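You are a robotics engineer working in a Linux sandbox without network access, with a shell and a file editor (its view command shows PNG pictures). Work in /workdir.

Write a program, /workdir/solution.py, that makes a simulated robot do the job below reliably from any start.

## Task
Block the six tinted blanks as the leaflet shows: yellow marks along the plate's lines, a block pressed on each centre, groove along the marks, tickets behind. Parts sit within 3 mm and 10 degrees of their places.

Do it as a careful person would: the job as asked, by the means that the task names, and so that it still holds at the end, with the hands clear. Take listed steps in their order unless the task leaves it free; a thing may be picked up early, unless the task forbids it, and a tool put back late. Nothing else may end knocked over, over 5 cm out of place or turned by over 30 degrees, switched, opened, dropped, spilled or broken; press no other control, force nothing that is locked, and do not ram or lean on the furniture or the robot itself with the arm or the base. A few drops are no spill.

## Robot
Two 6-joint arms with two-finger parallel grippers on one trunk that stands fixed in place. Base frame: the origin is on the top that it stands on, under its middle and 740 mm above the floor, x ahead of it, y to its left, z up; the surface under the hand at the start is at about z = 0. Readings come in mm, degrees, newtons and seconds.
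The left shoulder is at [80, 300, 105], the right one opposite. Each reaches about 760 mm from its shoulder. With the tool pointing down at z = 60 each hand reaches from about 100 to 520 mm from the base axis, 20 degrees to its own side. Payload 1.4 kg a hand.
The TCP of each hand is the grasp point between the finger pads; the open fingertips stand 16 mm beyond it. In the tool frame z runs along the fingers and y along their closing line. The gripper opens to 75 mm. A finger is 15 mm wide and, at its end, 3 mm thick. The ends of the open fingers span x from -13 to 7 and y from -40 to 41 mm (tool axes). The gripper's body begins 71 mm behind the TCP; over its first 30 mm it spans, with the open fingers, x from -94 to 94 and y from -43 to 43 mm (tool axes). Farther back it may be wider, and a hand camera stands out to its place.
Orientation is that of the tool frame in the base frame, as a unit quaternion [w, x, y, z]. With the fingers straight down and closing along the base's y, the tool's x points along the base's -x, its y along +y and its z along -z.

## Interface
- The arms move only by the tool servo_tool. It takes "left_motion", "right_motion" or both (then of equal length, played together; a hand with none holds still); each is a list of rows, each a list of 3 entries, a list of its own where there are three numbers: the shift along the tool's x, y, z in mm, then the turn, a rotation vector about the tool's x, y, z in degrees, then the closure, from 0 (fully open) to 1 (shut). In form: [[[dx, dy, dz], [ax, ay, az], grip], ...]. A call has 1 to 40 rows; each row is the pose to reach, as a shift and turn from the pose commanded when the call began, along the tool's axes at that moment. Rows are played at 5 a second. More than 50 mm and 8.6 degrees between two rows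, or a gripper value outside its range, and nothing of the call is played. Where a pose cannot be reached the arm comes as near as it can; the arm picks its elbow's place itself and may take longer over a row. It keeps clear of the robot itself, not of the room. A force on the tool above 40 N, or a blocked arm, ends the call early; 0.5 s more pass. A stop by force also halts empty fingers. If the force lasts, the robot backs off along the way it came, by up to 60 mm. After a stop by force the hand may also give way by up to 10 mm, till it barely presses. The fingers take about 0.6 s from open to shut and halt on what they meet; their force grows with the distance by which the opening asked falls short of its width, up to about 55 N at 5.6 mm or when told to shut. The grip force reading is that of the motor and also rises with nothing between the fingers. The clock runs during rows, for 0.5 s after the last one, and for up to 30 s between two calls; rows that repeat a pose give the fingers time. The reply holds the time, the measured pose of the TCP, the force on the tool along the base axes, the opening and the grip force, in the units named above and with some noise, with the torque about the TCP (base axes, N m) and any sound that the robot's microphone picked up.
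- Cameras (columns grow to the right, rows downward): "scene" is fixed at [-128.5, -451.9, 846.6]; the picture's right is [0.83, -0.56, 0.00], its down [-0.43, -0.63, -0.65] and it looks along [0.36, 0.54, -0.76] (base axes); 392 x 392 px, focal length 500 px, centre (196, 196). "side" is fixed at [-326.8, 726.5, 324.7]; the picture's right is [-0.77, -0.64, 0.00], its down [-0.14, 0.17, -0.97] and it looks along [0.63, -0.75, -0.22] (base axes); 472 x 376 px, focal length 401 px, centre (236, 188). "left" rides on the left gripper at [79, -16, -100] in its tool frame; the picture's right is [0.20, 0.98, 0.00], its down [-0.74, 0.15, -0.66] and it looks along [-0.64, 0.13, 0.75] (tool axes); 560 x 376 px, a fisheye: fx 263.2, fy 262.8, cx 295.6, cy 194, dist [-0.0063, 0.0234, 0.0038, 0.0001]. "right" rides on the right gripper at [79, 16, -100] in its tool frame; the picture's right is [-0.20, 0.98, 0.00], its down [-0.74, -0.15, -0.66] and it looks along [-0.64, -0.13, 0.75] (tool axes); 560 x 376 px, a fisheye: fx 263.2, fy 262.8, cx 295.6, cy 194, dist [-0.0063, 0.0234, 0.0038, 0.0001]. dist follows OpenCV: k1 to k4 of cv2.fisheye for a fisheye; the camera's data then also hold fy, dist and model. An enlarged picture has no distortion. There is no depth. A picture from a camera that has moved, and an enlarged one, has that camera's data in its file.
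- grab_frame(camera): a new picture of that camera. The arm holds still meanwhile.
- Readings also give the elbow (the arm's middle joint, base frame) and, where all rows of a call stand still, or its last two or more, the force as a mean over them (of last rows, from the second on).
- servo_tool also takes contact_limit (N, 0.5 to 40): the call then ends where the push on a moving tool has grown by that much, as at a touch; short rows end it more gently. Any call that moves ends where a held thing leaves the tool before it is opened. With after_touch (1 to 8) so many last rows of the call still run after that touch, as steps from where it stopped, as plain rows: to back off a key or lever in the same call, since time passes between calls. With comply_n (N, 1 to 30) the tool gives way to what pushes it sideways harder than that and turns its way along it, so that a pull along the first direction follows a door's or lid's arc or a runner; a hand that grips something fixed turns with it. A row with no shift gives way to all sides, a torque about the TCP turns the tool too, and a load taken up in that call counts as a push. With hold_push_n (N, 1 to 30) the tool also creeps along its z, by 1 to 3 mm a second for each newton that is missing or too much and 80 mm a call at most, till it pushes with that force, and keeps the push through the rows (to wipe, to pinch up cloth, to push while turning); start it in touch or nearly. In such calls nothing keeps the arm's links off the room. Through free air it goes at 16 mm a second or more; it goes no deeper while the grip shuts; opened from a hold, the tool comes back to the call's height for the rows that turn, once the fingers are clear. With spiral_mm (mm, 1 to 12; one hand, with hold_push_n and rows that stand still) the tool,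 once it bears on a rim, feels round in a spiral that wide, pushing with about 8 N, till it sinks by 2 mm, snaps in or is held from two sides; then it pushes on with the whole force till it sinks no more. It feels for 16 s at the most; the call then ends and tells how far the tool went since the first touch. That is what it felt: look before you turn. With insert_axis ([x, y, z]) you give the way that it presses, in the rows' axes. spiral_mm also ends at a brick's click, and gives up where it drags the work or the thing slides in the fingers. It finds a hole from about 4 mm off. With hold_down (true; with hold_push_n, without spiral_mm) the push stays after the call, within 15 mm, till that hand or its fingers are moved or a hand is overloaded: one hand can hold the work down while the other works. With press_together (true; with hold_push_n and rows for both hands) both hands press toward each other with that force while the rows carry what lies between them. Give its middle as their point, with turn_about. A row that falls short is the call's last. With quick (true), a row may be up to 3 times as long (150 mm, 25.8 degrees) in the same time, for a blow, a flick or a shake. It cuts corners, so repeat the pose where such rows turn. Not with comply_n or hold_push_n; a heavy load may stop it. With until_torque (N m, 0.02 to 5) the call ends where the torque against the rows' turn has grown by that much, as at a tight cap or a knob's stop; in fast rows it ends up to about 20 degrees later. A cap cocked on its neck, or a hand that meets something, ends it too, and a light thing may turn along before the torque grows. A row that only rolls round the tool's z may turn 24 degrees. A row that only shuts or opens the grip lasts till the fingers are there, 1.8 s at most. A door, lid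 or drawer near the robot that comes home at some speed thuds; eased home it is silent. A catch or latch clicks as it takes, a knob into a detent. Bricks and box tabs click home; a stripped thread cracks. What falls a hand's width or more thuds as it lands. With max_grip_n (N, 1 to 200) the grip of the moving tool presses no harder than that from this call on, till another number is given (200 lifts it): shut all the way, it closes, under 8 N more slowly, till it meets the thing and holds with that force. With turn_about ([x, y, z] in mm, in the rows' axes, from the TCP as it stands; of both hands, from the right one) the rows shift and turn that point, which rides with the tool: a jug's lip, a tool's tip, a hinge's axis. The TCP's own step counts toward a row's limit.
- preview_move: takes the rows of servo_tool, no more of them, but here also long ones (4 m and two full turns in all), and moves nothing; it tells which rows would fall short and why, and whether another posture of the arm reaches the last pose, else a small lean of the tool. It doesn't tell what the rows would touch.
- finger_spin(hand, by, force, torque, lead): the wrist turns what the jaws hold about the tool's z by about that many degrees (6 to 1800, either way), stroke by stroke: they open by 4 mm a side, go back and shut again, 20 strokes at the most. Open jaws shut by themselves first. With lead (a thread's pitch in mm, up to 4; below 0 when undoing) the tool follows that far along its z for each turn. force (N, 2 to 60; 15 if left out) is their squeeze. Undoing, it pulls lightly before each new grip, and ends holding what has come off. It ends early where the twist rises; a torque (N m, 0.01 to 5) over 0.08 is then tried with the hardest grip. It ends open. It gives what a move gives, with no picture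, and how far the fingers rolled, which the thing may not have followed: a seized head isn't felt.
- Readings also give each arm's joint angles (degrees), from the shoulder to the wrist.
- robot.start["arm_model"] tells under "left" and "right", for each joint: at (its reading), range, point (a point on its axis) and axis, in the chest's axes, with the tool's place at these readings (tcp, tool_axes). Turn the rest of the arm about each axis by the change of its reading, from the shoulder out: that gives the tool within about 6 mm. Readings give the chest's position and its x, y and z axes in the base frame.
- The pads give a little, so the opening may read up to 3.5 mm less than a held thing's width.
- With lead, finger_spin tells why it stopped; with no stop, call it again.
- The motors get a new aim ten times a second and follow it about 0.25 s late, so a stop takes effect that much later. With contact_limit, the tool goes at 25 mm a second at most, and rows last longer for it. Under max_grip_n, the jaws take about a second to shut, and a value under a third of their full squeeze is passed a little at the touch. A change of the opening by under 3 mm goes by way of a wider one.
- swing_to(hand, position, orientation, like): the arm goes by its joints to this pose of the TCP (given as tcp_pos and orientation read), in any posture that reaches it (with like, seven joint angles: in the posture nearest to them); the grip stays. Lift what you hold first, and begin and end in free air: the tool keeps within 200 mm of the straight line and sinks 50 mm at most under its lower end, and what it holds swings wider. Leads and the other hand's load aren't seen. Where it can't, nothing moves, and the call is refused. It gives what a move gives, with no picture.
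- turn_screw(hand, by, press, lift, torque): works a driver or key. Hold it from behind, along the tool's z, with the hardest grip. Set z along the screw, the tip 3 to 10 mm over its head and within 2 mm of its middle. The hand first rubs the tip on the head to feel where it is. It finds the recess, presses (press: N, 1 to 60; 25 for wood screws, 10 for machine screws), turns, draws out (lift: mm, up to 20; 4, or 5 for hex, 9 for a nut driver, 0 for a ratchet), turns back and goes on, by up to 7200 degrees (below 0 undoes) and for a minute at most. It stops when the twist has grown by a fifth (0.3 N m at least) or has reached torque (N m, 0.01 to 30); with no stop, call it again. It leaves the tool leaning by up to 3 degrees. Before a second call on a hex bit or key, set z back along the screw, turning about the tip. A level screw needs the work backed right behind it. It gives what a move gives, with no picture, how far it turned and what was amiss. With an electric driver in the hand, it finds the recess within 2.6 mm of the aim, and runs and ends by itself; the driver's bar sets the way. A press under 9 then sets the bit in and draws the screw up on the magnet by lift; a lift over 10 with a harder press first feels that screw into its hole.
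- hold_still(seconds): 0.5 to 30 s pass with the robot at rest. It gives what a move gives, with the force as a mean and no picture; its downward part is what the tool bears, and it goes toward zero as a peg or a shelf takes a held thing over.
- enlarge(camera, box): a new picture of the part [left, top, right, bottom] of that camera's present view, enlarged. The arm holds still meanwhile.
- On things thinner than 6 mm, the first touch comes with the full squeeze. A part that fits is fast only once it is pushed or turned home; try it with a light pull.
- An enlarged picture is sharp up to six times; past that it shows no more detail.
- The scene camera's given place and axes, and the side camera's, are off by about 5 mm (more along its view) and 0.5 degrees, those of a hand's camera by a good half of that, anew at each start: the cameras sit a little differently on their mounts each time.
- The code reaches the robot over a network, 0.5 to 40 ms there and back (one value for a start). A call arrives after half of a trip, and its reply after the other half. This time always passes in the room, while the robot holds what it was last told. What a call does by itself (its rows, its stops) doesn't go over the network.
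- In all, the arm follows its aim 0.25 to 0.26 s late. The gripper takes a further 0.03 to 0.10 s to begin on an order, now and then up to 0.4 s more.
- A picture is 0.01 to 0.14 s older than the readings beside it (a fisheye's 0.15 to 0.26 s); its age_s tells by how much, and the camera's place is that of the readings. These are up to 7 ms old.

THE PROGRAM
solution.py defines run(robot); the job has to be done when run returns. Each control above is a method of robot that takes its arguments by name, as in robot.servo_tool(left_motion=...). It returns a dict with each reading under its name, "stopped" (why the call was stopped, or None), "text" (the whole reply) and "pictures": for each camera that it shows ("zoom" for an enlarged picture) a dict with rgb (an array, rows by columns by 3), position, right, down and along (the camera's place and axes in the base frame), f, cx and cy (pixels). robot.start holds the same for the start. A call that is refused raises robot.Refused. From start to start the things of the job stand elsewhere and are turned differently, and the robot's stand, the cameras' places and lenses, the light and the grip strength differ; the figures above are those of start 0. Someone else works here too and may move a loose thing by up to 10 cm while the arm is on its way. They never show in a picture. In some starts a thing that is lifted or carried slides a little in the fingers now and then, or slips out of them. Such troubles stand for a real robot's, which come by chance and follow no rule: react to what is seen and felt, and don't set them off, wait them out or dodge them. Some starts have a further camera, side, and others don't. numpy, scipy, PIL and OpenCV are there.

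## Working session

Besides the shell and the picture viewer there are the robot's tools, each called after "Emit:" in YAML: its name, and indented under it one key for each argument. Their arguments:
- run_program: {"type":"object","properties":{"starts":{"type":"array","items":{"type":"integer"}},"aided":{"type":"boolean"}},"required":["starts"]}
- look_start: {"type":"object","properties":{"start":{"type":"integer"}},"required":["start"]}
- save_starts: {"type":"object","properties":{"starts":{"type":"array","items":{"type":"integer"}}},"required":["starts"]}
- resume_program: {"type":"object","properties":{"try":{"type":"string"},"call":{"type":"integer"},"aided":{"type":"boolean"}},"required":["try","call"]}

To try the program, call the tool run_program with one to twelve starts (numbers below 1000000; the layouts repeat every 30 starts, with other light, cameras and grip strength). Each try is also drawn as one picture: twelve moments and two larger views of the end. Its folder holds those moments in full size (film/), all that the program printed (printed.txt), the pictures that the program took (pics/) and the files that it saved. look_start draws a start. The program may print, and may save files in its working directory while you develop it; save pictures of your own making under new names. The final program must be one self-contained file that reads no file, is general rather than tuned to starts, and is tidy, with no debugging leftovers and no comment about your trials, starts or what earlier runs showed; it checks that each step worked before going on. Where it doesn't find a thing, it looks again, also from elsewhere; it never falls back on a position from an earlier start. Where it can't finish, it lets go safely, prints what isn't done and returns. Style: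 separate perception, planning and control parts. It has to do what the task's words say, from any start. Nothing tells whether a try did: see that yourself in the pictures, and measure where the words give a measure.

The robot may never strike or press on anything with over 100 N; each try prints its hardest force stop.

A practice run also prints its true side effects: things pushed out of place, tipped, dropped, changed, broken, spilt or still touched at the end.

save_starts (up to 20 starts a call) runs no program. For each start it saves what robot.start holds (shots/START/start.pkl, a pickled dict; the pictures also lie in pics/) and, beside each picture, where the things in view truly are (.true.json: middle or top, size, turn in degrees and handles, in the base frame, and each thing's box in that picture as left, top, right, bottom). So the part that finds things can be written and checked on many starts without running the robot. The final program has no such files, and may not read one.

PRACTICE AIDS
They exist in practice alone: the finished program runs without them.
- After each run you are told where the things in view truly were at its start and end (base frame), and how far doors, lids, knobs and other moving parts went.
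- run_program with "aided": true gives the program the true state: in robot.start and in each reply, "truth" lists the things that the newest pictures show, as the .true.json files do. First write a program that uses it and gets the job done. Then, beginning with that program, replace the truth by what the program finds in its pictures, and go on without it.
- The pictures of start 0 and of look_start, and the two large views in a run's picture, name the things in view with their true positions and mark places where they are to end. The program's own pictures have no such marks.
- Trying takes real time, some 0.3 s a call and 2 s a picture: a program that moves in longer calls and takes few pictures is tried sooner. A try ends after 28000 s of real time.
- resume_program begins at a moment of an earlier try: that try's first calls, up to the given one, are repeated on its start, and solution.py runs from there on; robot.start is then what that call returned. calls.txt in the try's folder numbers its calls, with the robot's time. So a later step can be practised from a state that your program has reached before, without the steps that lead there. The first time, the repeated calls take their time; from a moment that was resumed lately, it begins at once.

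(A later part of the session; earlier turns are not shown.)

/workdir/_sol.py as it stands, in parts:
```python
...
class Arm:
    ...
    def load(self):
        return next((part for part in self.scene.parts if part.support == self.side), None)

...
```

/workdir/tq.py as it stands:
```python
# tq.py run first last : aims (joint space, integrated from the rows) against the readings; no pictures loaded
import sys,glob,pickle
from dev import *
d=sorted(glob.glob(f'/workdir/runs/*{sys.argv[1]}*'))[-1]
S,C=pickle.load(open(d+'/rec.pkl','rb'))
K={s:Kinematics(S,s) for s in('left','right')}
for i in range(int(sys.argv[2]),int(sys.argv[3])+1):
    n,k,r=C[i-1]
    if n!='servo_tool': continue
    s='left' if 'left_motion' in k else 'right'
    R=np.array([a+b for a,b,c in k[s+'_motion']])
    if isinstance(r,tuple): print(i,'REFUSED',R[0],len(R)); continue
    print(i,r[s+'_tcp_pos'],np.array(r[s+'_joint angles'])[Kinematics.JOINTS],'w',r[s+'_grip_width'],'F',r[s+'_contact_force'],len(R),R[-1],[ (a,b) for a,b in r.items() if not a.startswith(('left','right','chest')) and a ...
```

View /workdir/v/ends.png

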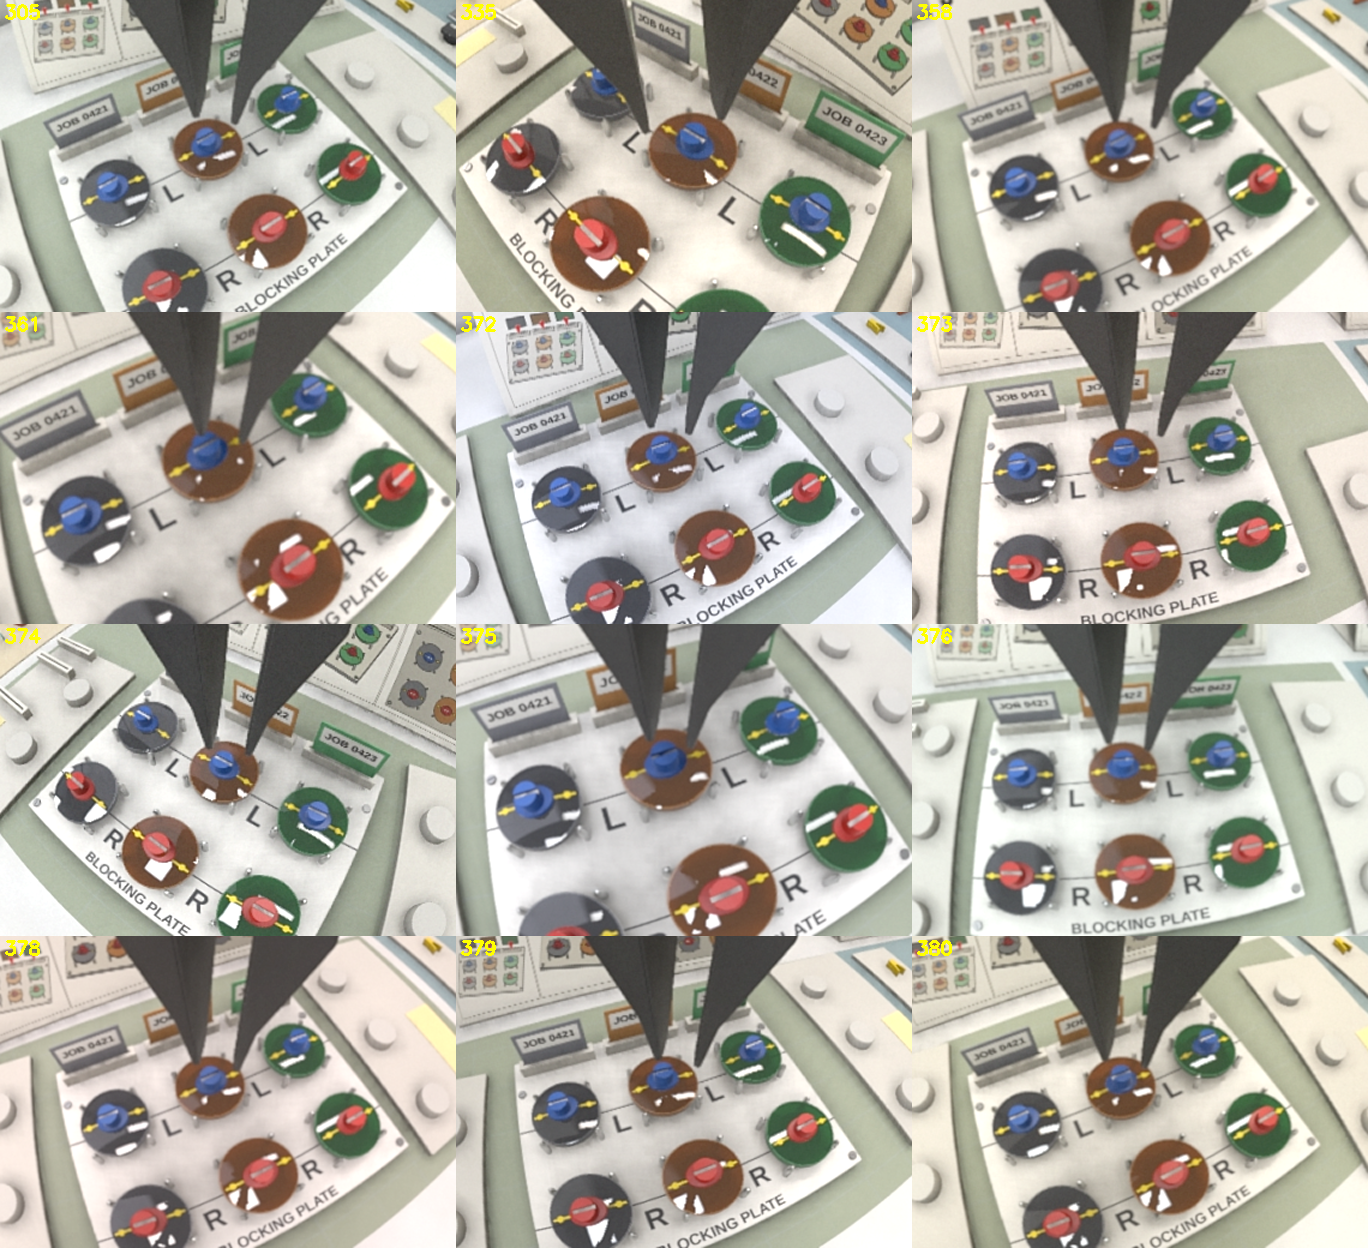

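```bash
cd /workdir; grep -n -B24 "REVIEW #515" runs/041_start372/log.txt | cut -c1-170; python3 tq.py 041_start372 485 515 | cut -c1-200; echo; grep -B8 -A10 "setback" runs/041_start374/log.txt runs/041_start380/log.txt runs/041_start305/log.txt -h | cut -c1-170
```

```text
163-   #442 al 0.79 block 1.00 miss[-1.8 1.8 13.4 1.4 1.6 0.0] F[-1 -0 -0]
164-    nudge 2x [-0.0 0.6 -0.0] -> [0.2 -0.4 -0.0]
165-   #446 al 0.75 block 1.00 miss[-0.9 2.4 13.1 1.7 1.4 -0.2] F[1 -1 0]
166-   #449 al 0.76 block 1.00 miss[0.3 1.0 2.9 0.5 0.8 0.0] F[-2 -1 -1]
167-    on 5.9 -> 3.0
168-  #451 push 24 [-0.2 0.0 22.6]
169-   #457 al 0.83 block 0.94 AT[0.3 0.2 -0.5]
170-PICK #459 blue block right lean 20 cost 4.6 [277 -218 9] sag [0.0 -0.0 0.0 -0.0 0.0 0.0] fr [0.2 0.3 0.6 0.6 0.5 0.4]
171-   #464 al 0.77 block 0.92 hand[-1.1 0.7 24.6 0.4 0.1 1.5]
172-   #467 al 0.72 block 0.85 hand[-1.1 -0.4 -0.4 -0.0 0.1 -0.1]
173-   #471 al 0.77 block 0.72 w13.4 held[-0.2 0.1 12.4]
174-   #475 al 0.88 block 0.70 miss[-2.0 -0.3 29.8 0.1 -0.2 -0.3] F[1 1 0]
175-    poise [45 37 69 54 90 -2]
176-   #478 al 0.84 block 0.70 miss[0.5 -0.9 15.1 -0.9 -1.2 0.0] F[3 3 0]
177-    nudge 8x [-1.2 -0.2 -0.0] -> [-0.6 0.5 -0.1]
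178-   #488 al 0.83 block 0.72 miss[1.9 0.3 12.4 -0.5 -1.4 0.1] F[2 3 0]
179-    nudge 8x [-0.5 1.3 0.0] -> [1.8 -0.6 0.0]
180-   #498 al 0.81 block 0.71 miss[2.1 -3.4 11.9 -1.4 -1.5 -0.0] F[-0 1 -0]
181-    nudge 4x [1.9 -0.7 0.0] -> [-0.1 -0.0 0.1]
182-   #504 al 0.79 block 0.71 miss[1.0 -1.0 11.5 -0.8 -1.3 0.1] F[1 0 2]
183-   #507 al 0.80 block 0.71 miss[0.7 -0.5 5.8 -0.2 -0.9 0.0] F[-0 0 0]
184-    on 8.8 -> 3.0
185-  #509 push 24 [0.0 0.1 23.0]
186-   #515 al 0.86 block 0.93 d[-1.7 -3.0 -0.2 -2.6 3.4 -6.0] AT[-1.7 -3.0 -6.1]
187:!! REVIEW #515 ['the block on the back brown blank']
485 [396.4, 30.7, 62.9] [44.7 36.8 69.9 53.1 90.1 -1.7] w 13.4 F [-2.0, -1.7, -1.1] 3 [-0.81 -0.54  0.15  0.17 -0.19 -0.05] []
486 [394.4, 30.2, 62.9] [44.7 36.7 70.  53.4 89.8 -1.7] w 13.4 F [1.6, 2.7, 0.4] 3 [ 0.4   0.6  -0.07 -0.17  0.09  0.12] []
489 [395.5, 28.5, 61.4] [44.7 36.8 70.2 53.3 90.4 -1.7] w 13.4 F [-2.5, -1.0, -1.1] 3 [ 2.49 -1.32  1.79  0.25  0.42  0.03] []
490 [397.2, 31.1, 62.1] [44.6 36.7 70.2 52.6 89.9 -1.7] w 13.4 F [-1.5, -1.1, -0.4] 3 [-1.81  0.13  0.33 -0.04 -0.43  0.02] []
491 [395.3, 28.6, 61.3] [44.5 36.8 70.2 53.3 89.9 -1.7] w 13.4 F [-3.8, -3.4, -1.4] 3 [ 0.71  0.39 -0.13 -0.14  0.17 -0.03] []
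492 [395.8, 31.2, 61.6] [44.7 36.8 70.2 52.8 89.9 -1.6] w 13.4 F [-1.5, -2.0, -2.0] 3 [-0.29  0.53  0.05 -0.19 -0.07 -0.02] []
493 [395.5, 28.1, 61.2] [44.7 36.7 70.2 53.3 90.4 -1.6] w 13.4 F [-0.8, 0.0, -0.5] 3 [ 0.03 -1.3  -0.01  0.46  0.01  0.03] []
494 [397.5, 30.4, 62.3] [44.5 36.7 70.3 52.6 89.8 -1.7] w 13.4 F [3.1, 3.6, 1.0] 3 [-0.76  0.33  0.14 -0.11 -0.18  0.01] []
495 [394.8, 31.3, 61.3] [44.7 36.7 70.4 52.8 89.6 -1.7] w 13.4 F [1.7, 0.6, -0.2] 3 [ 0.33  1.42 -0.06 -0.49  0.07 -0.02] []
496 [397.2, 30.3, 61.7] [44.7 36.7 70.3 52.6 90.3 -1.7] w 13.4 F [-0.2, 0.7, -0.1] 3 [-1.09 -1.38  0.19  0.44 -0.26 -0.11] []
499 [394.2, 29.0, 61.9] [44.8 36.7 70.2 53.5 90.2 -1.7] w 13.4 F [4.0, 4.0, 0.5] 3 [ 3.73 -0.06  0.86 -0.    0.73  0.12] []
500 [396.9, 29.3, 61.6] [44.6 36.7 70.3 52.9 90.3 -1.7] w 13.4 F [1.6, 2.0, 1.0] 3 [ 0.44 -0.77 -0.08  0.25  0.11 -0.04] []
501 [395.1, 29.7, 61.6] [44.6 36.7 70.2 53.2 89.8 -1.7] w 13.4 F [-0.7, -1.4, 0.2] 3 [-1.11  1.33  0.2  -0.46 -0.27  0.02] []
502 [395.4, 29.3, 61.3] [44.7 36.7 70.3 53.1 90.1 -1.7] w 13.4 F [1.4, 0.4, 1.6] 3 [ 0.89 -0.42 -0.17  0.14  0.21 -0.03] []
505 [395.1, 28.8, 55.7] [44.6 37.5 70.3 53.1 90.1 -1.7] w 13.4 F [-0.4, 0.1, 0.3] 3 [ 6.51 -0.05 13.35 -0.05  1.77 -0.  ] []
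508 [394.8, 28.0, 50.1] [44.6 38.3 70.  53.4 90.1 -1.7] w 13.4 F [-3.0, -3.1, 0.6] 4 [ 3.84  0.12  7.84 -0.03  1.11 -0.  ] []
509 [392.3, 25.4, 45.5] [44.7 38.5 70.6 53.6 90.3 -1.7] w 13.4 F [0.0, 0.1, 23.1] 14 [74.03  1.48 47.81 -0.16 16.06 -0.01] []
510 [394.8, 28.6, 50.5] [44.7 38.  70.5 52.9 90.2 -1.6] w 13.4 F [1.4, 0.9, 2.0] 6 [-55.98  -1.91 -74.02   0.4  -16.45   0.19] []
511 [395.4, 27.4, 49.8] [44.6 38.  70.6 52.9 90.3 -1.6] w 17.3 F [-0.3, -1.0, -0.6] 3 [-5.35  0.35 -3.58 -0.09 -1.3  -0.07] []
512 [395.7, 27.0, 49.8] [44.5 38.  70.6 52.9 90.3 -1.6] w 28.5 F [1.3, 0.6, -0.1] 3 [ 0.66 -1.26  0.53  0.08  0.16  0.14] []
513 [395.4, 26.8, 76.0] [44.5 37.7 65.2 58.6 90.4 -1.6] w 28.5 F [-0.4, -0.4, -0.7] 3 [-11.43  -1.04 -34.15   0.19  -1.09   0.09] []

   #282 al 0.88 block 0.98 miss[4.2 -4.9 12.7 -3.6 -4.0 0.5] F[-2 0 -1]
   #285 al 0.89 block 0.91 miss[2.2 -2.5 4.3 -1.3 -2.2 0.7] F[-1 -0 -0]
    on 7.3 -> 2.8
  #287 push 24 [0.7 -0.2 21.1]
   #293 al 0.81 block 0.93 AT[0.6 -1.0 -0.2]
PICK #295 red block left lean 0 cost 0.9 [95 638 9] sag [0.0 0.0 -0.1 0.1 0.0 0.0] fr [0.2 0.3 0.6 0.7 0.5 0.4]
   #299 al 0.92 block 0.94 hand[-1.9 -0.4 21.7 -0.3 0.6 -0.8]
   #302 al 0.93 block 0.95 hand[-1.6 -1.3 -1.5 0.1 0.4 -0.4]
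!! setback #303 the fingers missed the red block
STOCK #305 ['block'] [95 639]
  id #310 blank [24 736 0] NO 0.00
  id #311 blank [90 740 0] NO 0.14
  id #312 block [95 635 9] red 0.00 0.98
PICK #314 red block left lean 0 cost 0.9 [131 645 9] sag [0.0 0.0 -0.0 0.0 0.0 0.0] fr [0.2 0.3 0.6 0.6 0.5 0.4]
   #318 al 0.85 block 0.84 hand[1.9 -0.7 22.3 -0.0 0.5 -0.8]
   #321 al 0.86 block 0.92 hand[0.5 -0.8 -1.6 -0.3 0.7 -0.1]
   #325 al 0.88 block 1.00 w13.3 held[-0.9 -0.1 9.4]
   #329 al 0.80 block 0.91 miss[-2.6 0.6 29.2 -0.3 0.3 0.6] F[-0 -0 2]
    poise [-59 -8 126 54 90 48]
--
    on 8.3 -> 2.7
  #362 push 24 [-0.2 0.3 20.8]
   #368 al 0.89 block 0.94 AT[-0.7 0.2 -0.3]
PICK #370 blue block left lean 0 cost 0.9 [172 -180 9] sag [0.0 0.0 0.0 -0.1 0.0 0.0] fr [0.2 0.3 0.5 0.7 0.5 0.4]
   #375 al 0.92 block 0.87 hand[1.0 3.0 24.9 -0.7 -0.1 0.3]
   #379 al 0.98 block 0.80 hand[-1.9 -1.1 0.2 -0.3 0.2 0.5]
    nudge 1x [0.9 2.0 0.3] -> [0.7 -0.3 0.3]
   #382 al 0.97 block 0.84 hand[1.1 0.3 -1.8 -0.2 -0.6 -0.0]
!! setback #383 the fingers missed the blue block
STOCK #385 ['block'] [173 -180]
  id #391 blank [60 -226 0] NO 0.00
  id #392 blank [257 -324 0] NO 0.19
  id #393 block [173 -179 9] blue 0.00 0.94
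PICK #395 blue block left lean 0 cost 1.1 [173 -181 9] sag [0.0 0.0 -0.0 -0.1 0.0 0.0] fr [0.2 0.3 0.5 0.7 0.5 0.4]
   #400 al 0.91 block 0.95 hand[-0.2 -0.2 23.6 -0.4 -0.0 -4.6]
   #403 al 0.89 block 0.90 hand[-0.4 -0.3 3.3 0.4 0.0 -0.2]
    nudge 0x [-0.4 0.5 -0.1] -> [-0.4 0.5 -0.1]
   #406 al 0.88 block 0.90 hand[-0.5 0.5 1.4 0.2 0.1 -0.3]
   #410 al 0.89 block 0.90 w13.3 held[-0.5 0.5 13.1]
--
    nudge 1x [0.2 -1.1 -0.4] -> [0.2 0.2 0.1]
   #463 al 0.83 block 0.92 miss[-2.5 0.9 15.0 1.7 1.6 0.2] F[0 1 -1]
   #466 al 0.82 block 0.96 miss[-1.5 0.2 4.2 0.9 0.4 0.2] F[-0 0 1]
    on 7.2 -> 3.1
  #468 push 24 [-0.1 -0.1 21.8]
   #474 al 0.83 block 0.90 AT[-0.3 0.1 -0.0]
PICK #476 blue block right lean 0 cost 3.4 [126 -221 9] sag [0.0 0.0 -0.1 0.0 0.0 0.0] fr [0.2 0.3 0.6 0.7 0.5 0.4]
   #482 al 0.81 block 0.79 hand[1.1 2.0 24.9 -0.2 -0.0 -1.2]
!! setback #483 the right arm stopped: right hand out of reach, approached as far as the arm can
STOCK #485 ['block'] [127 -222]
!! MOOR #485 right
!! MEETS #489 left (True, True) [109 -162 133]
  id #495 blank [61 -226 0] NO 0.00
  id #496 blank [320 -382 0] NO 0.00
  id #497 block [126 -220 9] blue 0.00 0.99
!! MEETS #498 left (True, True) [130 -218 20]
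!! TIGHT #498 left [130 -218 32]
!! MEETS #499 left (True, True) [127 -217 20]
!! TIGHT #499 left [127 -217 32]
```

```bash
cd /workdir; cat b5.py; cat src/36_eyes.py; cat bp.py
```

```text
# b5.py run call... : replay with own source; draws the last trace of the measure() ending at those calls
from ra import *
from dev import draw,mont,save
import cv2
want=[int(a) for a in sys.argv[2:]];ims=[];L=[]
def hook(m,R):
    last={}
    p=m.Tracer.polish
    def P(s,st): last['fit']=p(s,st);last['t']=s;return last['fit']
    m.Tracer.polish=P
    f=m.Eyes.measure
    def g(s,v,part):
        r=f(s,v,part)
        if R.i in want:
            F=last['fit'];e=last['t'].place(F.state)
            ims.append(cv2.resize(draw(v.picture,e,F.found),(600,600),interpolation=cv2.INTER_AREA));L.append(f"{R.i} {[(int((e.channel==ch).sum()),round(float(F.found[e.channel==ch].mean()),2)) for ch in np.unique(e.channel)]}")
        if R.i>=max(want): raise End()
        return r
    m.Eyes.measure=g
replay(sys.argv[1],hook)
save('v/b1.png',mont(ims,2,L))


KNOWN_SHARE, NEW_SHARE = 0.54, 0.68       # of its edges that a known part, and a new one, has to show

# How far a part may be from where it is thought to be, along and about its own axes.
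STANDING_SPREADS = {"blank": (3, 3, 0.6, 0.5, 0.5, 8), "block": (3, 3, 0.6, 3, 3, 8),
                    "ticket": (1.5, 1, 1.5, 2, 0.5, 1)}
HELD_SPREADS = {"blank": [(3, 3, 3, 3, 3, 3), (6, 6, 6, 8, 8, 8)],
                "block": [(5, 5, 5, 3, 3, 3), (7, 7, 7, 8, 8, 8)],
                "ticket": [(1.8, 0.5, 1.5, 0.8, 3, 0.8), (4, 0.5, 4, 0.8, 4, 0.8), (6, 1, 6, 2, 9, 2)]}
TICKET_STANDS = ([("left board", flat(x, HOLDER_Y, -90, BOARD_TOP)) for x in BOARD_HOLDERS]
                 + [("plate", flat(SLOT_X, y, -90, PLATE_TOP)) for y in COLUMNS.values()])


def between_pads(local, kind, contact):
    """A part's pose in the hand, once the pads have centred it and squared its sides."""
    if kind == "ticket":
        spin = Rotation.align_vectors([Y * np.sign(local[1, 1])], [local[:3, 1]])[0]
    else:
        spin = Rotation.align_vectors([local[:3, 2] * (1, 0, 1)], [local[:3, 2]])[0]
    squared = twist(np.r_[carry(local, contact * Z) * (1, 0, 1), 0, 0, 0])
    squared[:3, :3] = spin.as_matrix() @ local[:3, :3]
    return squared @ shift(z=-contact)


def near_face(view, pose):
    """The pose of a ticket's face toward the camera, or None where it is seen nearly edge-on."""
    toward = unit(carry(inverse(pose), view.eye) - 30 * Z)[1]
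    return pose @ shift(y=np.sign(toward) * TICKET_THICKNESS / 2) if abs(toward) > 0.17 else None


def trace_ticket(view, stand, part=None):
    """The upright pose and the redness of a ticket that leans in a slot; None where unknown.

    Its redness counts only where its face shows, with the label paler than the card.
    """
    pose = best_trace(view, TICKET, [stand @ turn(X, lean) for lean in (0, -3.5, 3.5)],
                      STANDING_SPREADS["ticket"], part)
    if pose is None:
        return None, None
    face = near_face(view, pose)
    if face is None:
        return stand, None
    card, label = (view.colours(carry(face, points), part) for points in (TICKET_TINT, TICKET_LABEL))
    if min(len(card), len(label)) < 10 or shade(label[len(label) // 4]) - shade(card[3 * len(card) // 4]) < 0.2:
        return stand, None
    rise = (inverse(stand) @ pose)[2, 3]
    return stand @ shift(z=rise * (abs(rise) > 3)), redness_of(card)


def trace_standing(view, kind, model, guesses, part=None):
    """The level pose and the redness of a part at about one of the guesses; None where unknown."""
    if kind == "ticket":
        return trace_ticket(view, guesses[0], part)
    pose = best_trace(view, model, guesses, STANDING_SPREADS[kind], part)
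    if pose is None:
        return None, None
    level = flat(*pose[:2, 3], yaw_of(pose), guesses[0][2, 3])
    return level, redness_of(view.colours(carry(level, BLANK_TINT), part)) if kind == "blank" else 0.0


def trace_held(view, part, hand):
    """The pose of a part between the fingers, or None.

    It may have slid, so a wider search counts too, where it does clearly better.
    """
    local = between_pads(part.local, "ticket", TICKET_HEIGHT - 9) if part.kind == "ticket" else part.local
    best, needed = None, KNOWN_SHARE
    for spread in HELD_SPREADS[part.kind]:
        pose, share = view.trace(part.model, hand @ local, spread, part)
        if share > needed:
            best, needed = pose, share + 0.05
    return best


class Eyes:
    """Takes the pictures and keeps the scene up to date with them."""

    def __init__(self, robot, scene):
        self.robot, self.scene = robot, scene

    def fixed_view(self, camera):
        picture = Picture(self.robot.grab_frame(camera=camera)["pictures"][camera])
        return View(picture, picture.pose, [])

    def grab(self, arm):
        picture = Picture(self.robot.grab_frame(camera=arm.side)["pictures"][arm.side])
        if not arm.calibrated and not arm.load and arm.opening > 60:
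            self.calibrate(arm, picture)
        return picture

    def zoom(self, view, arm, points):
        """A closer view of these points, taken from where the view was."""
        wide, pixels = view.picture, view.pixels(points)
        size = np.array([wide.width, wide.height])
        half = np.clip(np.ptp(pixels, axis=0).max() / 2 + 16, 45, size.min() / 2)
        middle = np.clip((pixels.min(axis=0) + pixels.max(axis=0)) / 2, half, size - half)
        box = np.r_[middle - half, middle + half].round().astype(int).tolist()
        close = Picture(self.robot.enlarge(camera=arm.side, box=box)["pictures"]["zoom"], wide.tone)
        return View(close, view.pose @ inverse(wide.pose) @ close.pose, view.solids)

    def calibrate(self, arm, picture):
        """Finds how the camera sits on its hand, by the outline of the open fingers."""
        def mount(state):
            return shift(*state[:3]) @ arm.mount @ twist(np.r_[0, 0, 0, state[3:]])

        edges = finger_edges(arm.opening, arm.sign)
        close = self.zoom(View(picture, arm.mount, []), arm, edges.point).picture
        fit = Tracer(close, lambda state: edges.at(inverse(mount(state))), np.zeros(6),
                     np.diag(np.square([3.5] * 3 + [0.3] * 3))).fit()
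        if fit.share > 0.7:
            arm.mount, arm.calibrated = mount(fit.state), True

    def find_fixture(self, arm, name, centre):
        """Makes out a fixture where it is known to be, or else near a point. Tells whether it did."""
        picture = self.grab(arm)
        if name in self.scene.fixtures and self.scene.align(arm, picture, name):
            return True
        match, place = spot_fixture(self.scene.view(arm, picture), name, centre)
        return match > 0.2 and self.scene.anchor(name, place, arm, picture)

    def look(self, arm):
        """A view by a hand's camera, with the hand's true pose brought up to date."""
        for _ in range(2):
            picture = self.grab(arm)
            if self.scene.align(arm, picture):
                return self.scene.view(arm, picture)
        raise Setback(f"the {arm.side} camera cannot make out the plate or a board")

    def close_on(self, view, arm, parts):
        points = [carry(self.scene.pose(part), part.model.edges.point) for part in parts]
        return self.zoom(view, arm, np.concatenate(points))

    def follow(self, arm, *parts):
        """Looks, and measures anew these parts, held or standing. Each has to be near its place."""
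        parts, view = [part for part in parts if part], self.look(arm)
        close = self.close_on(view, arm, parts)
        for part in parts:
            if not self.measure(close, part):
                raise Setback(f"the {part} is not where it was", part)

    def still_there(self, arm, part):
        return self.measure(self.close_on(self.look(arm), arm, [part]), part)

    def measure(self, view, part):
        """Traces a known part anew. Tells whether it shows about where it was."""
        if part.support in self.scene.arms:
            pose = trace_held(view, part, self.scene.frame(part.support))
        else:
            pose, _ = trace_standing(view, part.kind, part.model, [self.scene.pose(part)], part)
        if pose is not None:
            self.scene.put(part, pose, part.support)
        return pose is not None

    def discover(self, view, arm, centre, half):
        """Adds to the scene the parts that stand within half of a point and are not yet known."""
        searches = [("blank", None, BLANK, darkness, BLANK_RADIUS, BLANK_RIM)]
        searches += [("block", colour, model, block_colour(colour), 11, 7) for colour, model in BLOCKS.items()]
        for kind, colour, model, measure, radius, height in searches:
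            for spot in spot_discs(view, centre, half, 22, measure, radius):
                for point in self.footings(view, np.r_[spot, 22], height):
                    if self.is_known(kind, point):
                        break
                    guesses = [flat(*point[:2], yaw, point[2]) for yaw in range(0, 180, 20)]
                    if self.identify(view, arm, kind, colour, model, guesses):
                        break
        for name, local in TICKET_STANDS:
            if name in self.scene.fixtures:
                pose = self.scene.frame(name) @ local
                shows = view.sees(carry(pose, [(x, 0, 45) for x in (-25, 0, 25)]), only=self.scene.arms)
                if distance(pose, shift(*centre)) < half and shows.all() and near_face(view, pose) is not None:
                    if not self.is_known("ticket", pose[:3, 3]):
                        self.identify(view, arm, "ticket", None, TICKET, [pose])

    def footings(self, view, spot, height):
        """Where a part could stand that shows at a spot, this high over its underside."""
        levels = np.arange(31.0, -1, -0.5)
        shares = (levels + height - view.eye[2]) / (spot[2] - view.eye[2])
        points = view.eye[:2] + shares[:, None] * (spot - view.eye)[:2]
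        floors = self.scene.floors(points)
        return np.c_[points, floors][(floors >= levels) & (floors < levels + 0.5)]

    def is_known(self, kind, point):
        """Whether a known part stands so near a point that no other of its kind could be there."""
        within = {"blank": 45, "block": 17, "ticket": 15}[kind]
        return any(distance(self.scene.pose(part), shift(*point)) < within for part in self.scene.all_of(kind))

    def identify(self, view, arm, kind, colour, model, guesses):
        """Looks closely at a place, and adds the part if it is there."""
        close = self.zoom(view, arm, carry(guesses[0], model.edges.point))
        pose, redness = trace_standing(close, kind, model, guesses)
        if pose is None and kind == "blank":
            pose, redness = trace_standing(close, kind, BLOCKED_BLANK, guesses)
        if redness is None or self.is_known(kind, pose[:3, 3]):
            return False
        part = Part(kind, colour, model, "plate", pose, redness)
        self.scene.put(part, pose)
        self.scene.add_part(part)
        view.solids += [(part, solid.at(pose)) for solid in model.solids]
        return True
# bp.py prefixes : per block placement, what the joints did between the last look and the release
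import sys,glob,pickle,re
from dev import *
rows=[]
for p in sys.argv[1:]:
  for d in sorted(glob.glob(f'/workdir/runs/{p}*')):
    try: S,C=pickle.load(open(d+'/rec.pkl','rb'));L=open(d+'/log.txt').read().split('\n')
    except Exception: continue
    K={s:Kinematics(S,s) for s in('left','right')}
    for j,l in enumerate(L):
        if l.startswith('PICK'): pick=l
        m=re.match(r'  #(\d+) push 24',l)
        if not m: continue
        i=int(m[1]);miss=[x for x in L[j-3:j] if 'miss[' in x]
        at=[x for x in L[j:j+6] if 'block' in x and 'AT[' in x]
        if not miss or not at: continue
        miss=np.array(re.search(r'miss\[(.*?)\]',miss[-1])[1].split(),float);at=np.array(re.search(r'AT\[(.*?)\]',at[0])[1].split(),float)
        s='left' if 'left_motion' in C[i-1][1] else 'right'
        idx=[k for k in range(i-8,i+3) if C[k-1][0]=='servo_tool']
        a=idx.index(i);before,sw,pr,ez=[C[k-1][2] for k in idx[a-2:a+2]]
        q=[K[s].solve(readpose(r,s),seed=np.array(r[s+'_joint angles'])[Kinematics.JOINTS])[0][0] for r in(before,sw,pr,ez)]
        P=[carry(readpose(r,s),(0,0,21)) for r in(before,sw,pr,ez)]
        rows.append(dict(run=d.split('/')[-1],i=i,side=s,miss=miss,at=at,q=np.array(q),P=np.array(P),lean=int(re.search(r'lean (-?\d+)',pick)[1]),F=pr[s+'_contact_force'],Fs=sw[s+'_contact_force'],pick=pick))
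pickle.dump(rows,open('bp.pkl','wb'))
rows.sort(key=lambda r:-np.hypot(*r['at'][:2]))
np.set_printoptions(precision=1,suppress=True,linewidth=220)
for r in rows[:16]+rows[len(rows)//2:len(rows)//2+8]:
    print(r['run'][:3],r['run'][9:],r['i'],r['side'][0],'ln',r['lean'],'AT %.1f'%np.hypot(*r['at'][:2]),'z',r['miss'][2],'q',r['q'][0][1:3].round(),'swing',r['P'][1]-r['P'][0],r['q'][1]-r['q'][0],'press',r['P'][2]-r['P'][1],r['q'][2]-r['q'][1])
```

```bash
cd /workdir; cat ra.py; time python3 b5.py 041_start372 471 504 507 515 2>&1 | tail -3
```

```text
# ra.py run call : replay with own source up to a call; prints the aims of that call; saves the scene state
import glob,sys,types,pickle,numpy as np
from dev import Replay,End
np.set_printoptions(precision=1,suppress=True,linewidth=200)
def replay(run,hook):
    d=sorted(glob.glob(f'/workdir/runs/*{run}*'))[-1]
    src=open(d+'/solution.py').read().split('# ---- development log')[0]
    m=types.ModuleType('old');sys.modules['old']=m;exec(src,m.__dict__)
    R=Replay(run);hook(m,R)
    try: m.run(R)
    except End as e: print('ended',e)
if __name__=='__main__':
    want=[int(a) for a in sys.argv[2:]]
    def hook(m,R):
        f=m.Arm.aim
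        def g(s,aims,**k):
            if R.i+1 in want:
                print('call',R.i+1,'offsets',s.scene.offsets(s.side),'sag',s.sag,'joints',s.joints)
                for a in aims: print(a,s.kinematics.forward(a)[:3,3])
                if R.i+1==max(want): raise End()
            f(s,aims,**k)
        m.Arm.aim=g
    replay(sys.argv[1],hook)
ended 
real	1m15.441s
user	1m48.706s
sys	0m0.292s
```

View /workdir/v/b1.png

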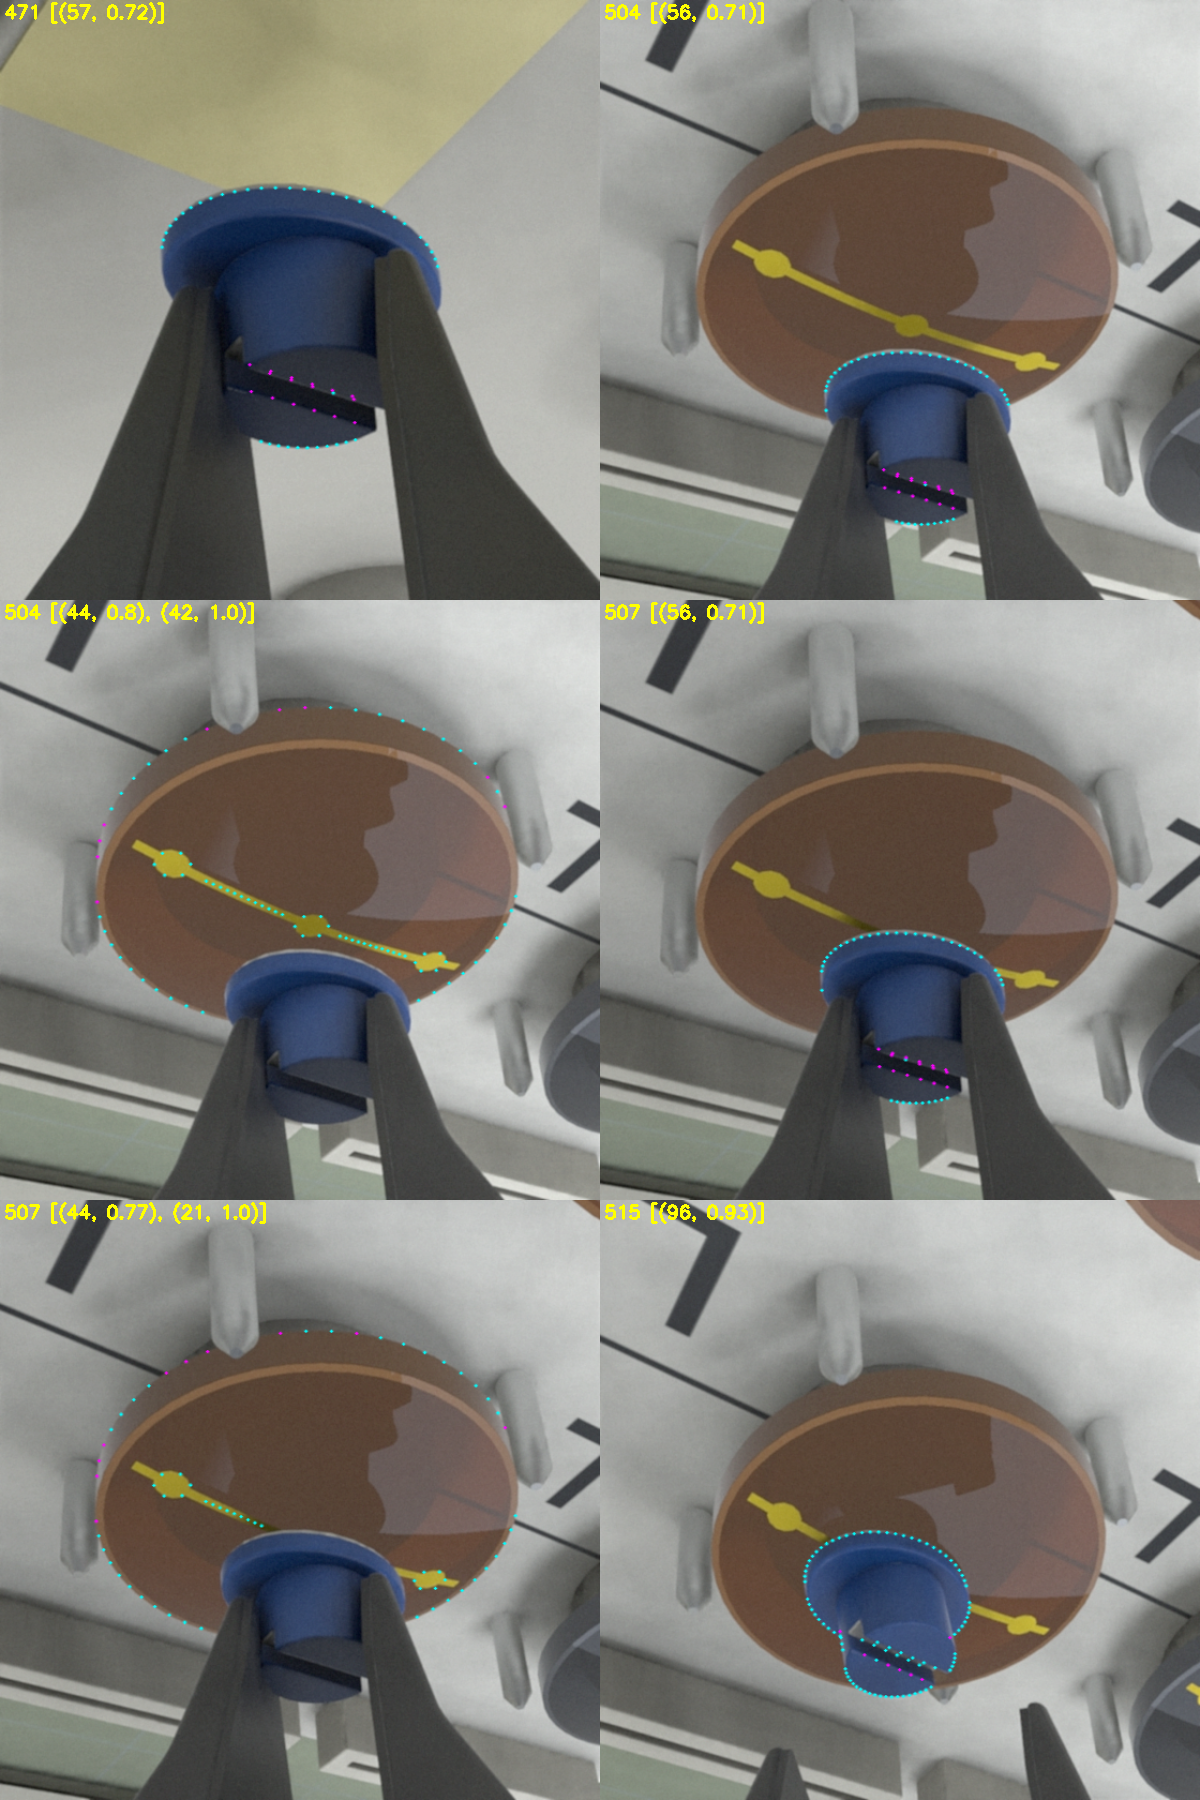

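```bash
cd /workdir; python3 bp.py 038 041; python3 - <<'E'
import pickle,numpy as np
np.set_printoptions(precision=1,suppress=True,linewidth=220)
R=pickle.load(open('bp.pkl','rb'))
print('leans',len(R))
for r in sorted(R,key=lambda r:-r['lean'])[:25]:
    print(r['run'][9:],r['i'],r['side'][0],'ln',r['lean'],'miss',r['miss'][:3],'AT',r['at'],'q',r['q'][0].round(),'press',r['P'][2]-r['P'][1],r['q'][2]-r['q'][1],'ease',r['P'][3]-r['P'][1],r['Fs'],r['F'])
E
```

```text
041 372 509 r ln 20 AT 3.4 z 5.8 q [37. 70.] swing [-0.5 -1.  -5.7] [-0.   0.8 -0.1  0.1  0.1  0.1] press [-2.7 -2.9 -4.7] [0.  0.3 0.5 0.3 0.1 0.1]
038 327 435 r ln 25 AT 2.5 z -0.0 q [38. 69.] swing [ 0.5 -0.6 -0.8] [-0.1  0.3 -0.5  0.5  0.1  0.1] press [-4.9  0.4 -7.2] [ 0.2  0.7  0.1  0.3 -0.5  0.3]
038 308 396 l ln 25 AT 2.1 z 1.2 q [ 19. 101.] swing [ 0.3  0.2 -0.9] [-0.   0.1  0.1 -0.2 -0.  -0. ] press [-4.2  5.  -6.1] [ 0.   0.7  0.2  0.9  0.6 -0.3]
038 322 442 l ln 5 AT 2.0 z 4.9 q [29. 83.] swing [-1.8  0.2 -6.2] [ 0.   1.1 -0.   0.1 -0.   0. ] press [ 1.4  0.2 -3.6] [-0.   0.3  0.3 -0.7  0.1 -0. ]
041 379 457 l ln 30 AT 1.8 z 5.2 q [  7. 115.] swing [-1.3  0.3 -5. ] [-0.   0.8  0.   0.  -0.   0.1] press [-4.9  2.8 -7.9] [ 0.1  0.5  0.8 -0.   0.6  0.1]
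041 376 384 l ln 0 AT 1.7 z 5.4 q [19. 98.] swing [ 0.3  0.7 -3.8] [-0.2  0.7 -0.  -0.1 -0.1 -0.1] press [-1.  -0.6 -2.4] [ 0.1  0.2  0.3 -0.3 -0.2  0.1]
041 380 427 l ln 0 AT 1.7 z 3.5 q [20. 96.] swing [-0.3  0.8 -3.8] [-0.1  0.7 -0.   0.  -0.  -0.1] press [-0.6  1.  -3.5] [-0.   0.3  0.4 -0.4  0.2 -0. ]
041 358 469 l ln 5 AT 1.5 z 5.3 q [33. 79.] swing [-0.6  1.1 -5.8] [-0.   1.  -0.2  0.2  0.  -0. ] press [-3.  -0.4 -4.9] [ 0.   0.3  0.6 -0.3 -0.7 -0. ]
038 333 399 l ln 25 AT 1.5 z 4.0 q [ 11. 110.] swing [-0.7 -0.2 -3.9] [ 0.   0.8 -0.1  0.1 -0.1 -0. ] press [-3.7  3.3 -5.3] [-0.1  0.5  0.4  0.4  0.5  0. ]
038 324 303 l ln 0 AT 1.4 z 4.0 q [31. 81.] swing [-0.6  1.1 -3.7] [0.  0.6 0.  0.1 0.1 0. ] press [-0.7 -1.1 -2.5] [ 0.1  0.4  0.  -0.2 -0.3  0.1]
041 305 379 l ln 0 AT 1.3 z 2.4 q [29. 83.] swing [ 0.3  0.8 -1.9] [-0.1  0.3 -0.   0.   0.1  0.1] press [-2.5 -0.1 -3. ] [ 0.2  0.4  0.   0.1 -0.4 -0.1]
038 347 358 l ln 0 AT 1.3 z 3.5 q [22. 94.] swing [-0.4 -0.1 -3.4] [ 0.   0.5  0.  -0.1  0.  -0.1] press [-0.9 -0.9 -3.3] [-0.1  0.6 -0.2  0.3 -0.3 -0. ]
038 303 275 l ln 0 AT 1.3 z 4.6 q [29. 84.] swing [-0.6  0.6 -4.4] [ 0.   0.8 -0.1  0.1  0.1  0. ] press [-0.8  2.  -3.3] [0.2 0.3 0.3 0.  0.6 0.1]
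038 305 323 l ln 0 AT 1.3 z 3.6 q [ 10. 109.] swing [-1.   0.5 -3.7] [ 0.1  0.8  0.  -0.  -0.  -0. ] press [-0.9 -0.4 -1.6] [-0.   0.3  0.  -0.  -0.3 -0. ]
038 308 301 l ln 0 AT 1.3 z 3.3 q [31. 82.] swing [-0.4  0.2 -2.5] [-0.   0.4 -0.   0.  -0.1  0. ] press [ 0.6  2.  -1.4] [ 0.1  0.2 -0.1  0.3  0.8  0.1]
038 308 260 l ln 0 AT 1.3 z 4.9 q [ 17. 101.] swing [-0.8  1.2 -4.5] [-0.   1.3 -0.3  0.3  0.2  0. ] press [-0.9 -0.1 -0.3] [-0.1  0.3 -0.3  0.4 -0.2  0. ]
038 336 382 l ln 0 AT 0.7 z 2.6 q [  4. 117.] swing [-0.6 -0.6 -3.2] [ 0.   0.9 -0.2  0.1 -0.1 -0. ] press [-1.9  0.8 -1.8] [-0.   0.3  0.1  0.1  0.4  0.1]
041 358 538 r ln 0 AT 0.7 z 5.6 q [33. 77.] swing [-1.7  0.2 -5.6] [ 0.2  0.9 -0.1  0.1  0.1 -0. ] press [-3.6 -2.5 -3. ] [ 0.   0.   0.6  0.2 -0.1  0. ]
041 378 299 l ln 0 AT 0.7 z 4.0 q [ 15. 103.] swing [-1.2  0.9 -4.6] [ 0.1  0.8  0.2 -0.1  0.1 -0. ] press [-0.6 -0.8 -1.7] [ 0.   0.4 -0.1 -0.  -0.2  0. ]
041 305 420 l ln 25 AT 0.6 z 3.0 q [  6. 115.] swing [-0.7 -0.  -2.5] [ 0.1  0.4  0.   0.  -0.   0. ] press [-4.4  1.5 -5.8] [ 0.1  0.5  0.5  0.2 -0.4 -0. ]
038 303 310 l ln 0 AT 0.6 z 5.1 q [ 11. 108.] swing [-1.1  1.1 -4.3] [ 0.   1.1 -0.1  0.2  0.1 -0.1] press [-1.4 -0.9 -1.6] [ 0.   0.3  0.1  0.  -0.4  0. ]
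038 306 424 l ln 0 AT 0.6 z 4.7 q [19. 99.] swing [-1.1 -0.1 -5.4] [ 0.   1.   0.1 -0.1  0.  -0. ] press [-1.2 -2.  -1.7] [ 0.1  0.3  0.   0.1 -0.4  0. ]
038 327 316 l ln 0 AT 0.6 z 3.7 q [20. 97.] swing [-1.1 -0.3 -3.9] [ 0.2  1.  -0.3  0.3  0.1  0.1] press [-1.  -0.4 -2.4] [-0.1  0.2  0.2 -0.2 -0.5 -0.2]
041 375 300 l ln 0 AT 0.6 z 3.9 q [ 10. 109.] swing [-1.4  0.4 -4.4] [ 0.1  1.1 -0.2  0.2  0.   0.1] press [-0.1 -0.3 -1.8] [-0.2  0.1  0.2 -0.3 -0.3 -0.1]
leans 143
308 459 l ln 30 miss [-1.1 -0.5  3.2] AT [-0.2 -0.1 -0.7] q [ 14.  20.  99.  59.  62. -74.] press [-2.4  4.2 -3.5] [-0.2  0.5 -0.   0.6  0.7 -0.1] ease [ 0.3 -0.1 -0.2] [-1.0, -0.6, 1.9] [0.4, -0.7, 21.9]
379 457 l ln 30 miss [-0.  -2.1  5.2] AT [-0.1 -1.8 -0.4] q [ 16.   7. 115.  34.  70. -38.] press [-4.9  2.8 -7.9] [ 0.1  0.5  0.8 -0.   0.6  0.1] ease [ 0.5 -0.7 -0.1] [-2.8, 1.2, 2.0] [-0.7, 0.7, 21.4]
303 398 l ln 25 miss [-0.3 -1.   5.7] AT [ 0.4 -0.3 -0.8] q [ 17.  11. 109.  42.  72. -39.] press [-3.2  2.5 -5. ] [ 0.   0.5  0.3  0.3  0.5 -0.1] ease [ 0.6 -0.4  0.4] [-2.2, 0.6, 2.2] [-0.5, -0.2, 21.5]
308 396 l ln 25 miss [-0.6  0.1  1.2] AT [-2.1  0.1 -0.3] q [ 31.  19. 101.  40.  86. -13.] press [-4.2  5.  -6.1] [ 0.   0.7  0.2  0.9  0.6 -0.3] ease [ 0.6  0.5 -0.4] [-1.0, 0.6, 1.5] [-0.3, 0.9, 22.2]
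324 385 l ln 25 miss [-0.6 -0.9  3.7] AT [-0.  -0.1  0. ] q [ 28.  12. 108.  35.  84. -18.] press [-3.9  2.5 -6. ] [0.  0.5 0.5 0.2 0.2 0.1] ease [ 0.6 -0.3  0.1] [-2.2, 0.5, 2.8] [-1.1, -0.4, 21.6]
327 351 l ln 25 miss [ 0.1 -0.9  3.8] AT [ 1.  -0.5 -1.3] q [ 17.  19.  97.  62.  66. -88.] press [-0.5  1.7 -3.1] [ 0.   0.6 -0.2  0.2  0.5 -0. ] ease [0.5 0.  0.3] [-3.3, 0.5, 1.9] [-0.1, 0.3, 21.3]
327 435 r ln 25 miss [-0.1 -1.1 -0. ] AT [ 2.   1.5 -0.2] q [51. 38. 69. 43. 93.  9.] press [-4.9  0.4 -7.2] [ 0.2  0.7  0.1  0.3 -0.5  0.3] ease [-1.2  1.8  0.1] [-3.6, -3.6, 0.1] [-1.0, -2.7, 20.4]
333 399 l ln 25 miss [-0.4 -1.6  4. ] AT [-0.4 -1.4 -0.4] q [ 18.  11. 110.  41.  73. -39.] press [-3.7  3.3 -5.3] [-0.1  0.5  0.4  0.4  0.5  0. ] ease [ 0.7 -0.   0. ] [-1.6, 0.6, 2.8] [-0.4, -1.2, 21.5]
305 420 l ln 25 miss [-0.4 -0.   3. ] AT [-0.5 -0.4  0.9] q [ 38.   6. 115.  39. 108.  37.] press [-4.4  1.5 -5.8] [ 0.1  0.5  0.5  0.2 -0.4 -0. ] ease [ 0.2 -0.7  0. ] [-2.2, 1.7, 1.4] [-0.4, -0.5, 22.6]
335 479 l ln 25 miss [1.1 1.  4.5] AT [0.5 0.9 0.4] q [ 37.   5. 115.  39. 107.  37.] press [-4.2  1.4 -4.3] [ 0.1  0.2  0.5  0.2 -0.3 -0.2] ease [ 0.5 -0.1  0.3] [-2.5, 1.3, 3.1] [-1.0, 0.0, 21.8]
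361 471 r ln 25 miss [ 1.  -0.4  6.6] AT [ 0.2  1.2 -1.3] q [56. 37. 71. 45. 89. -0.] press [-4.1 -2.8 -7.3] [ 0.1  0.3  0.8  0.1 -0.2 -0.1] ease [0.1 0.7 0.4] [-2.6, -3.6, 0.6] [-0.3, -1.4, 22.0]
375 409 l ln 25 miss [-0.5 -1.4  4.6] AT [ 0.1 -0.5 -0.2] q [ 19.   8. 112.  37.  75. -37.] press [-4.   1.1 -5.4] [0.1 0.4 0.5 0.1 0.1 0. ] ease [ 0.3 -0.7 -0.1] [-2.2, 1.2, 2.6] [-0.8, -0.1, 22.6]
379 408 l ln 25 miss [-0.3 -0.8  5.7] AT [-0.4 -1.  -0.3] q [ 31.  15. 105.  36.  84. -10.] press [-4.4  2.3 -5. ] [0.2 0.4 0.4 0.5 0.4 0.1] ease [-0.  -1.   0.4] [-2.0, 1.3, 2.9] [-0.6, 0.4, 22.0]
303 368 l ln 20 miss [-0.8 -1.1  4.1] AT [-0.3 -1.2  0.3] q [ 32.  20.  97.  44.  86. -11.] press [-2.1  0.8 -3.4] [ 0.1  0.4  0.1  0.2  0.1 -0. ] ease [ 0.3 -1.   0.1] [-2.6, 1.7, 1.7] [-1.6, 0.7, 22.5]
333 368 l ln 20 miss [-0.6 -1.   4.3] AT [-0.5 -0.9 -0.3] q [ 32.  20.  97.  44.  85. -12.] press [-2.5  2.5 -3.7] [ 0.   0.3  0.3  0.3  0.3 -0.1] ease [0.6 0.4 0.4] [-1.5, 1.0, 2.8] [-0.7, 0.4, 21.9]
358 502 l ln 20 miss [-0.3  0.   2.4] AT [ 0.1 -0.7 -0.5] q [ 31.  22.  94.  59. 107.  77.] press [-2.8 -1.5 -3.5] [ 0.2  0.4  0.2  0.1 -0.4  0.1] ease [-0.6 -1.4  0.1] [-2.3, 0.8, 3.3] [-0.8, 0.5, 21.5]
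372 509 r ln 20 miss [ 0.7 -0.5  5.8] AT [-1.7 -3.  -6.1] q [45. 37. 70. 53. 90. -2.] press [-2.7 -2.9 -4.7] [0.  0.3 0.5 0.3 0.1 0.1] ease [0.1 0.7 0.4] [-3.0, -3.1, 0.6] [0.0, 0.1, 23.1]
375 377 l ln 20 miss [-0.6 -0.6  5.6] AT [-0.  -0.4 -0.6] q [ 33.  17. 100.  40.  87. -10.] press [-3.1  1.1 -4.3] [ 0.1  0.4  0.3  0.3 -0.1 -0.1] ease [ 0.3 -0.4  0.4] [-3.1, 2.0, 1.3] [-0.2, 0.8, 21.9]
148 385 l ln 15 miss [-0.6 -1.   4. ] AT [ 0.2 -0.9 -0.8] q [ 28.  23.  91.  64.  72. -91.] press [-2.4  0.5 -4. ] [ 0.2  0.4  0.4 -0.1  0.2  0.1] ease [-0.6 -1.4 -0. ] [-2.9, 1.4, 1.1] [1.0, -1.4, 21.4]
335 566 r ln 10 miss [-1.6  0.7  3.8] AT [-0.3  0.8 -0.3] q [ 53.  30.  84.  67. 100. -65.] press [-1.7  1.9 -3.9] [ 0.   0.3  0.2 -0.4 -0.8  0. ] ease [-0.4 -0.3  0.4] [-2.3, -3.4, 1.3] [-1.4, -0.9, 21.8]
148 357 l ln 5 miss [ 1.2 -0.3  2.6] AT [ 0.7 -0.4 -0.3] q [ 46.  34.  77.  68.  91. -88.] press [-2.  -0.1 -4.4] [-0.1  0.2  0.6 -0.4 -0.6 -0.1] ease [ 0.9  0.6 -0. ] [-1.0, 2.5, 1.3] [-0.6, 0.0, 22.2]
322 388 l ln 5 miss [1.4 0.7 4.1] AT [ 0.6  0.7 -1.1] q [  41.   20.   97.   57.   91. -109.] press [-3.8 -1.9 -5.2] [ 0.2  0.6  0.1  0.1 -0.8  0.1] ease [-0.4 -0.8 -0. ] [-1.0, 1.8, 1.5] [-0.6, 0.1, 20.6]
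322 442 l ln 5 miss [0.8 0.5 4.9] AT [-0.1 -2.   0.9] q [21. 29. 83. 67. 87.  6.] press [ 1.4  0.2 -3.6] [-0.   0.3  0.3 -0.7  0.1 -0. ] ease [0.4 0.6 0.5] [-4.0, 1.0, 1.2] [1.2, -1.3, 21.8]
324 452 r ln 5 miss [-1.5  0.3  4.3] AT [-0.5  0.9 -0. ] q [  52.   39.   69.   67.   94. -111.] press [-5.1 -0.5 -6.6] [ 0.2  0.1  1.1 -0.4 -0.7 -0. ] ease [-0.1  0.3  0.5] [-1.7, -2.4, 0.1] [-1.4, -0.2, 20.8]
305 534 r ln 5 miss [0.6 0.1 2. ] AT [0.4 0.2 0.6] q [33. 22. 95. 60. 83. 96.] press [-0.3 -2.5 -4.3] [-0.   0.5  0.2 -0.   0.5 -0.1] ease [ 0.  -0.1 -0.2] [-2.1, -2.1, 1.1] [-0.1, -0.1, 22.3]
```

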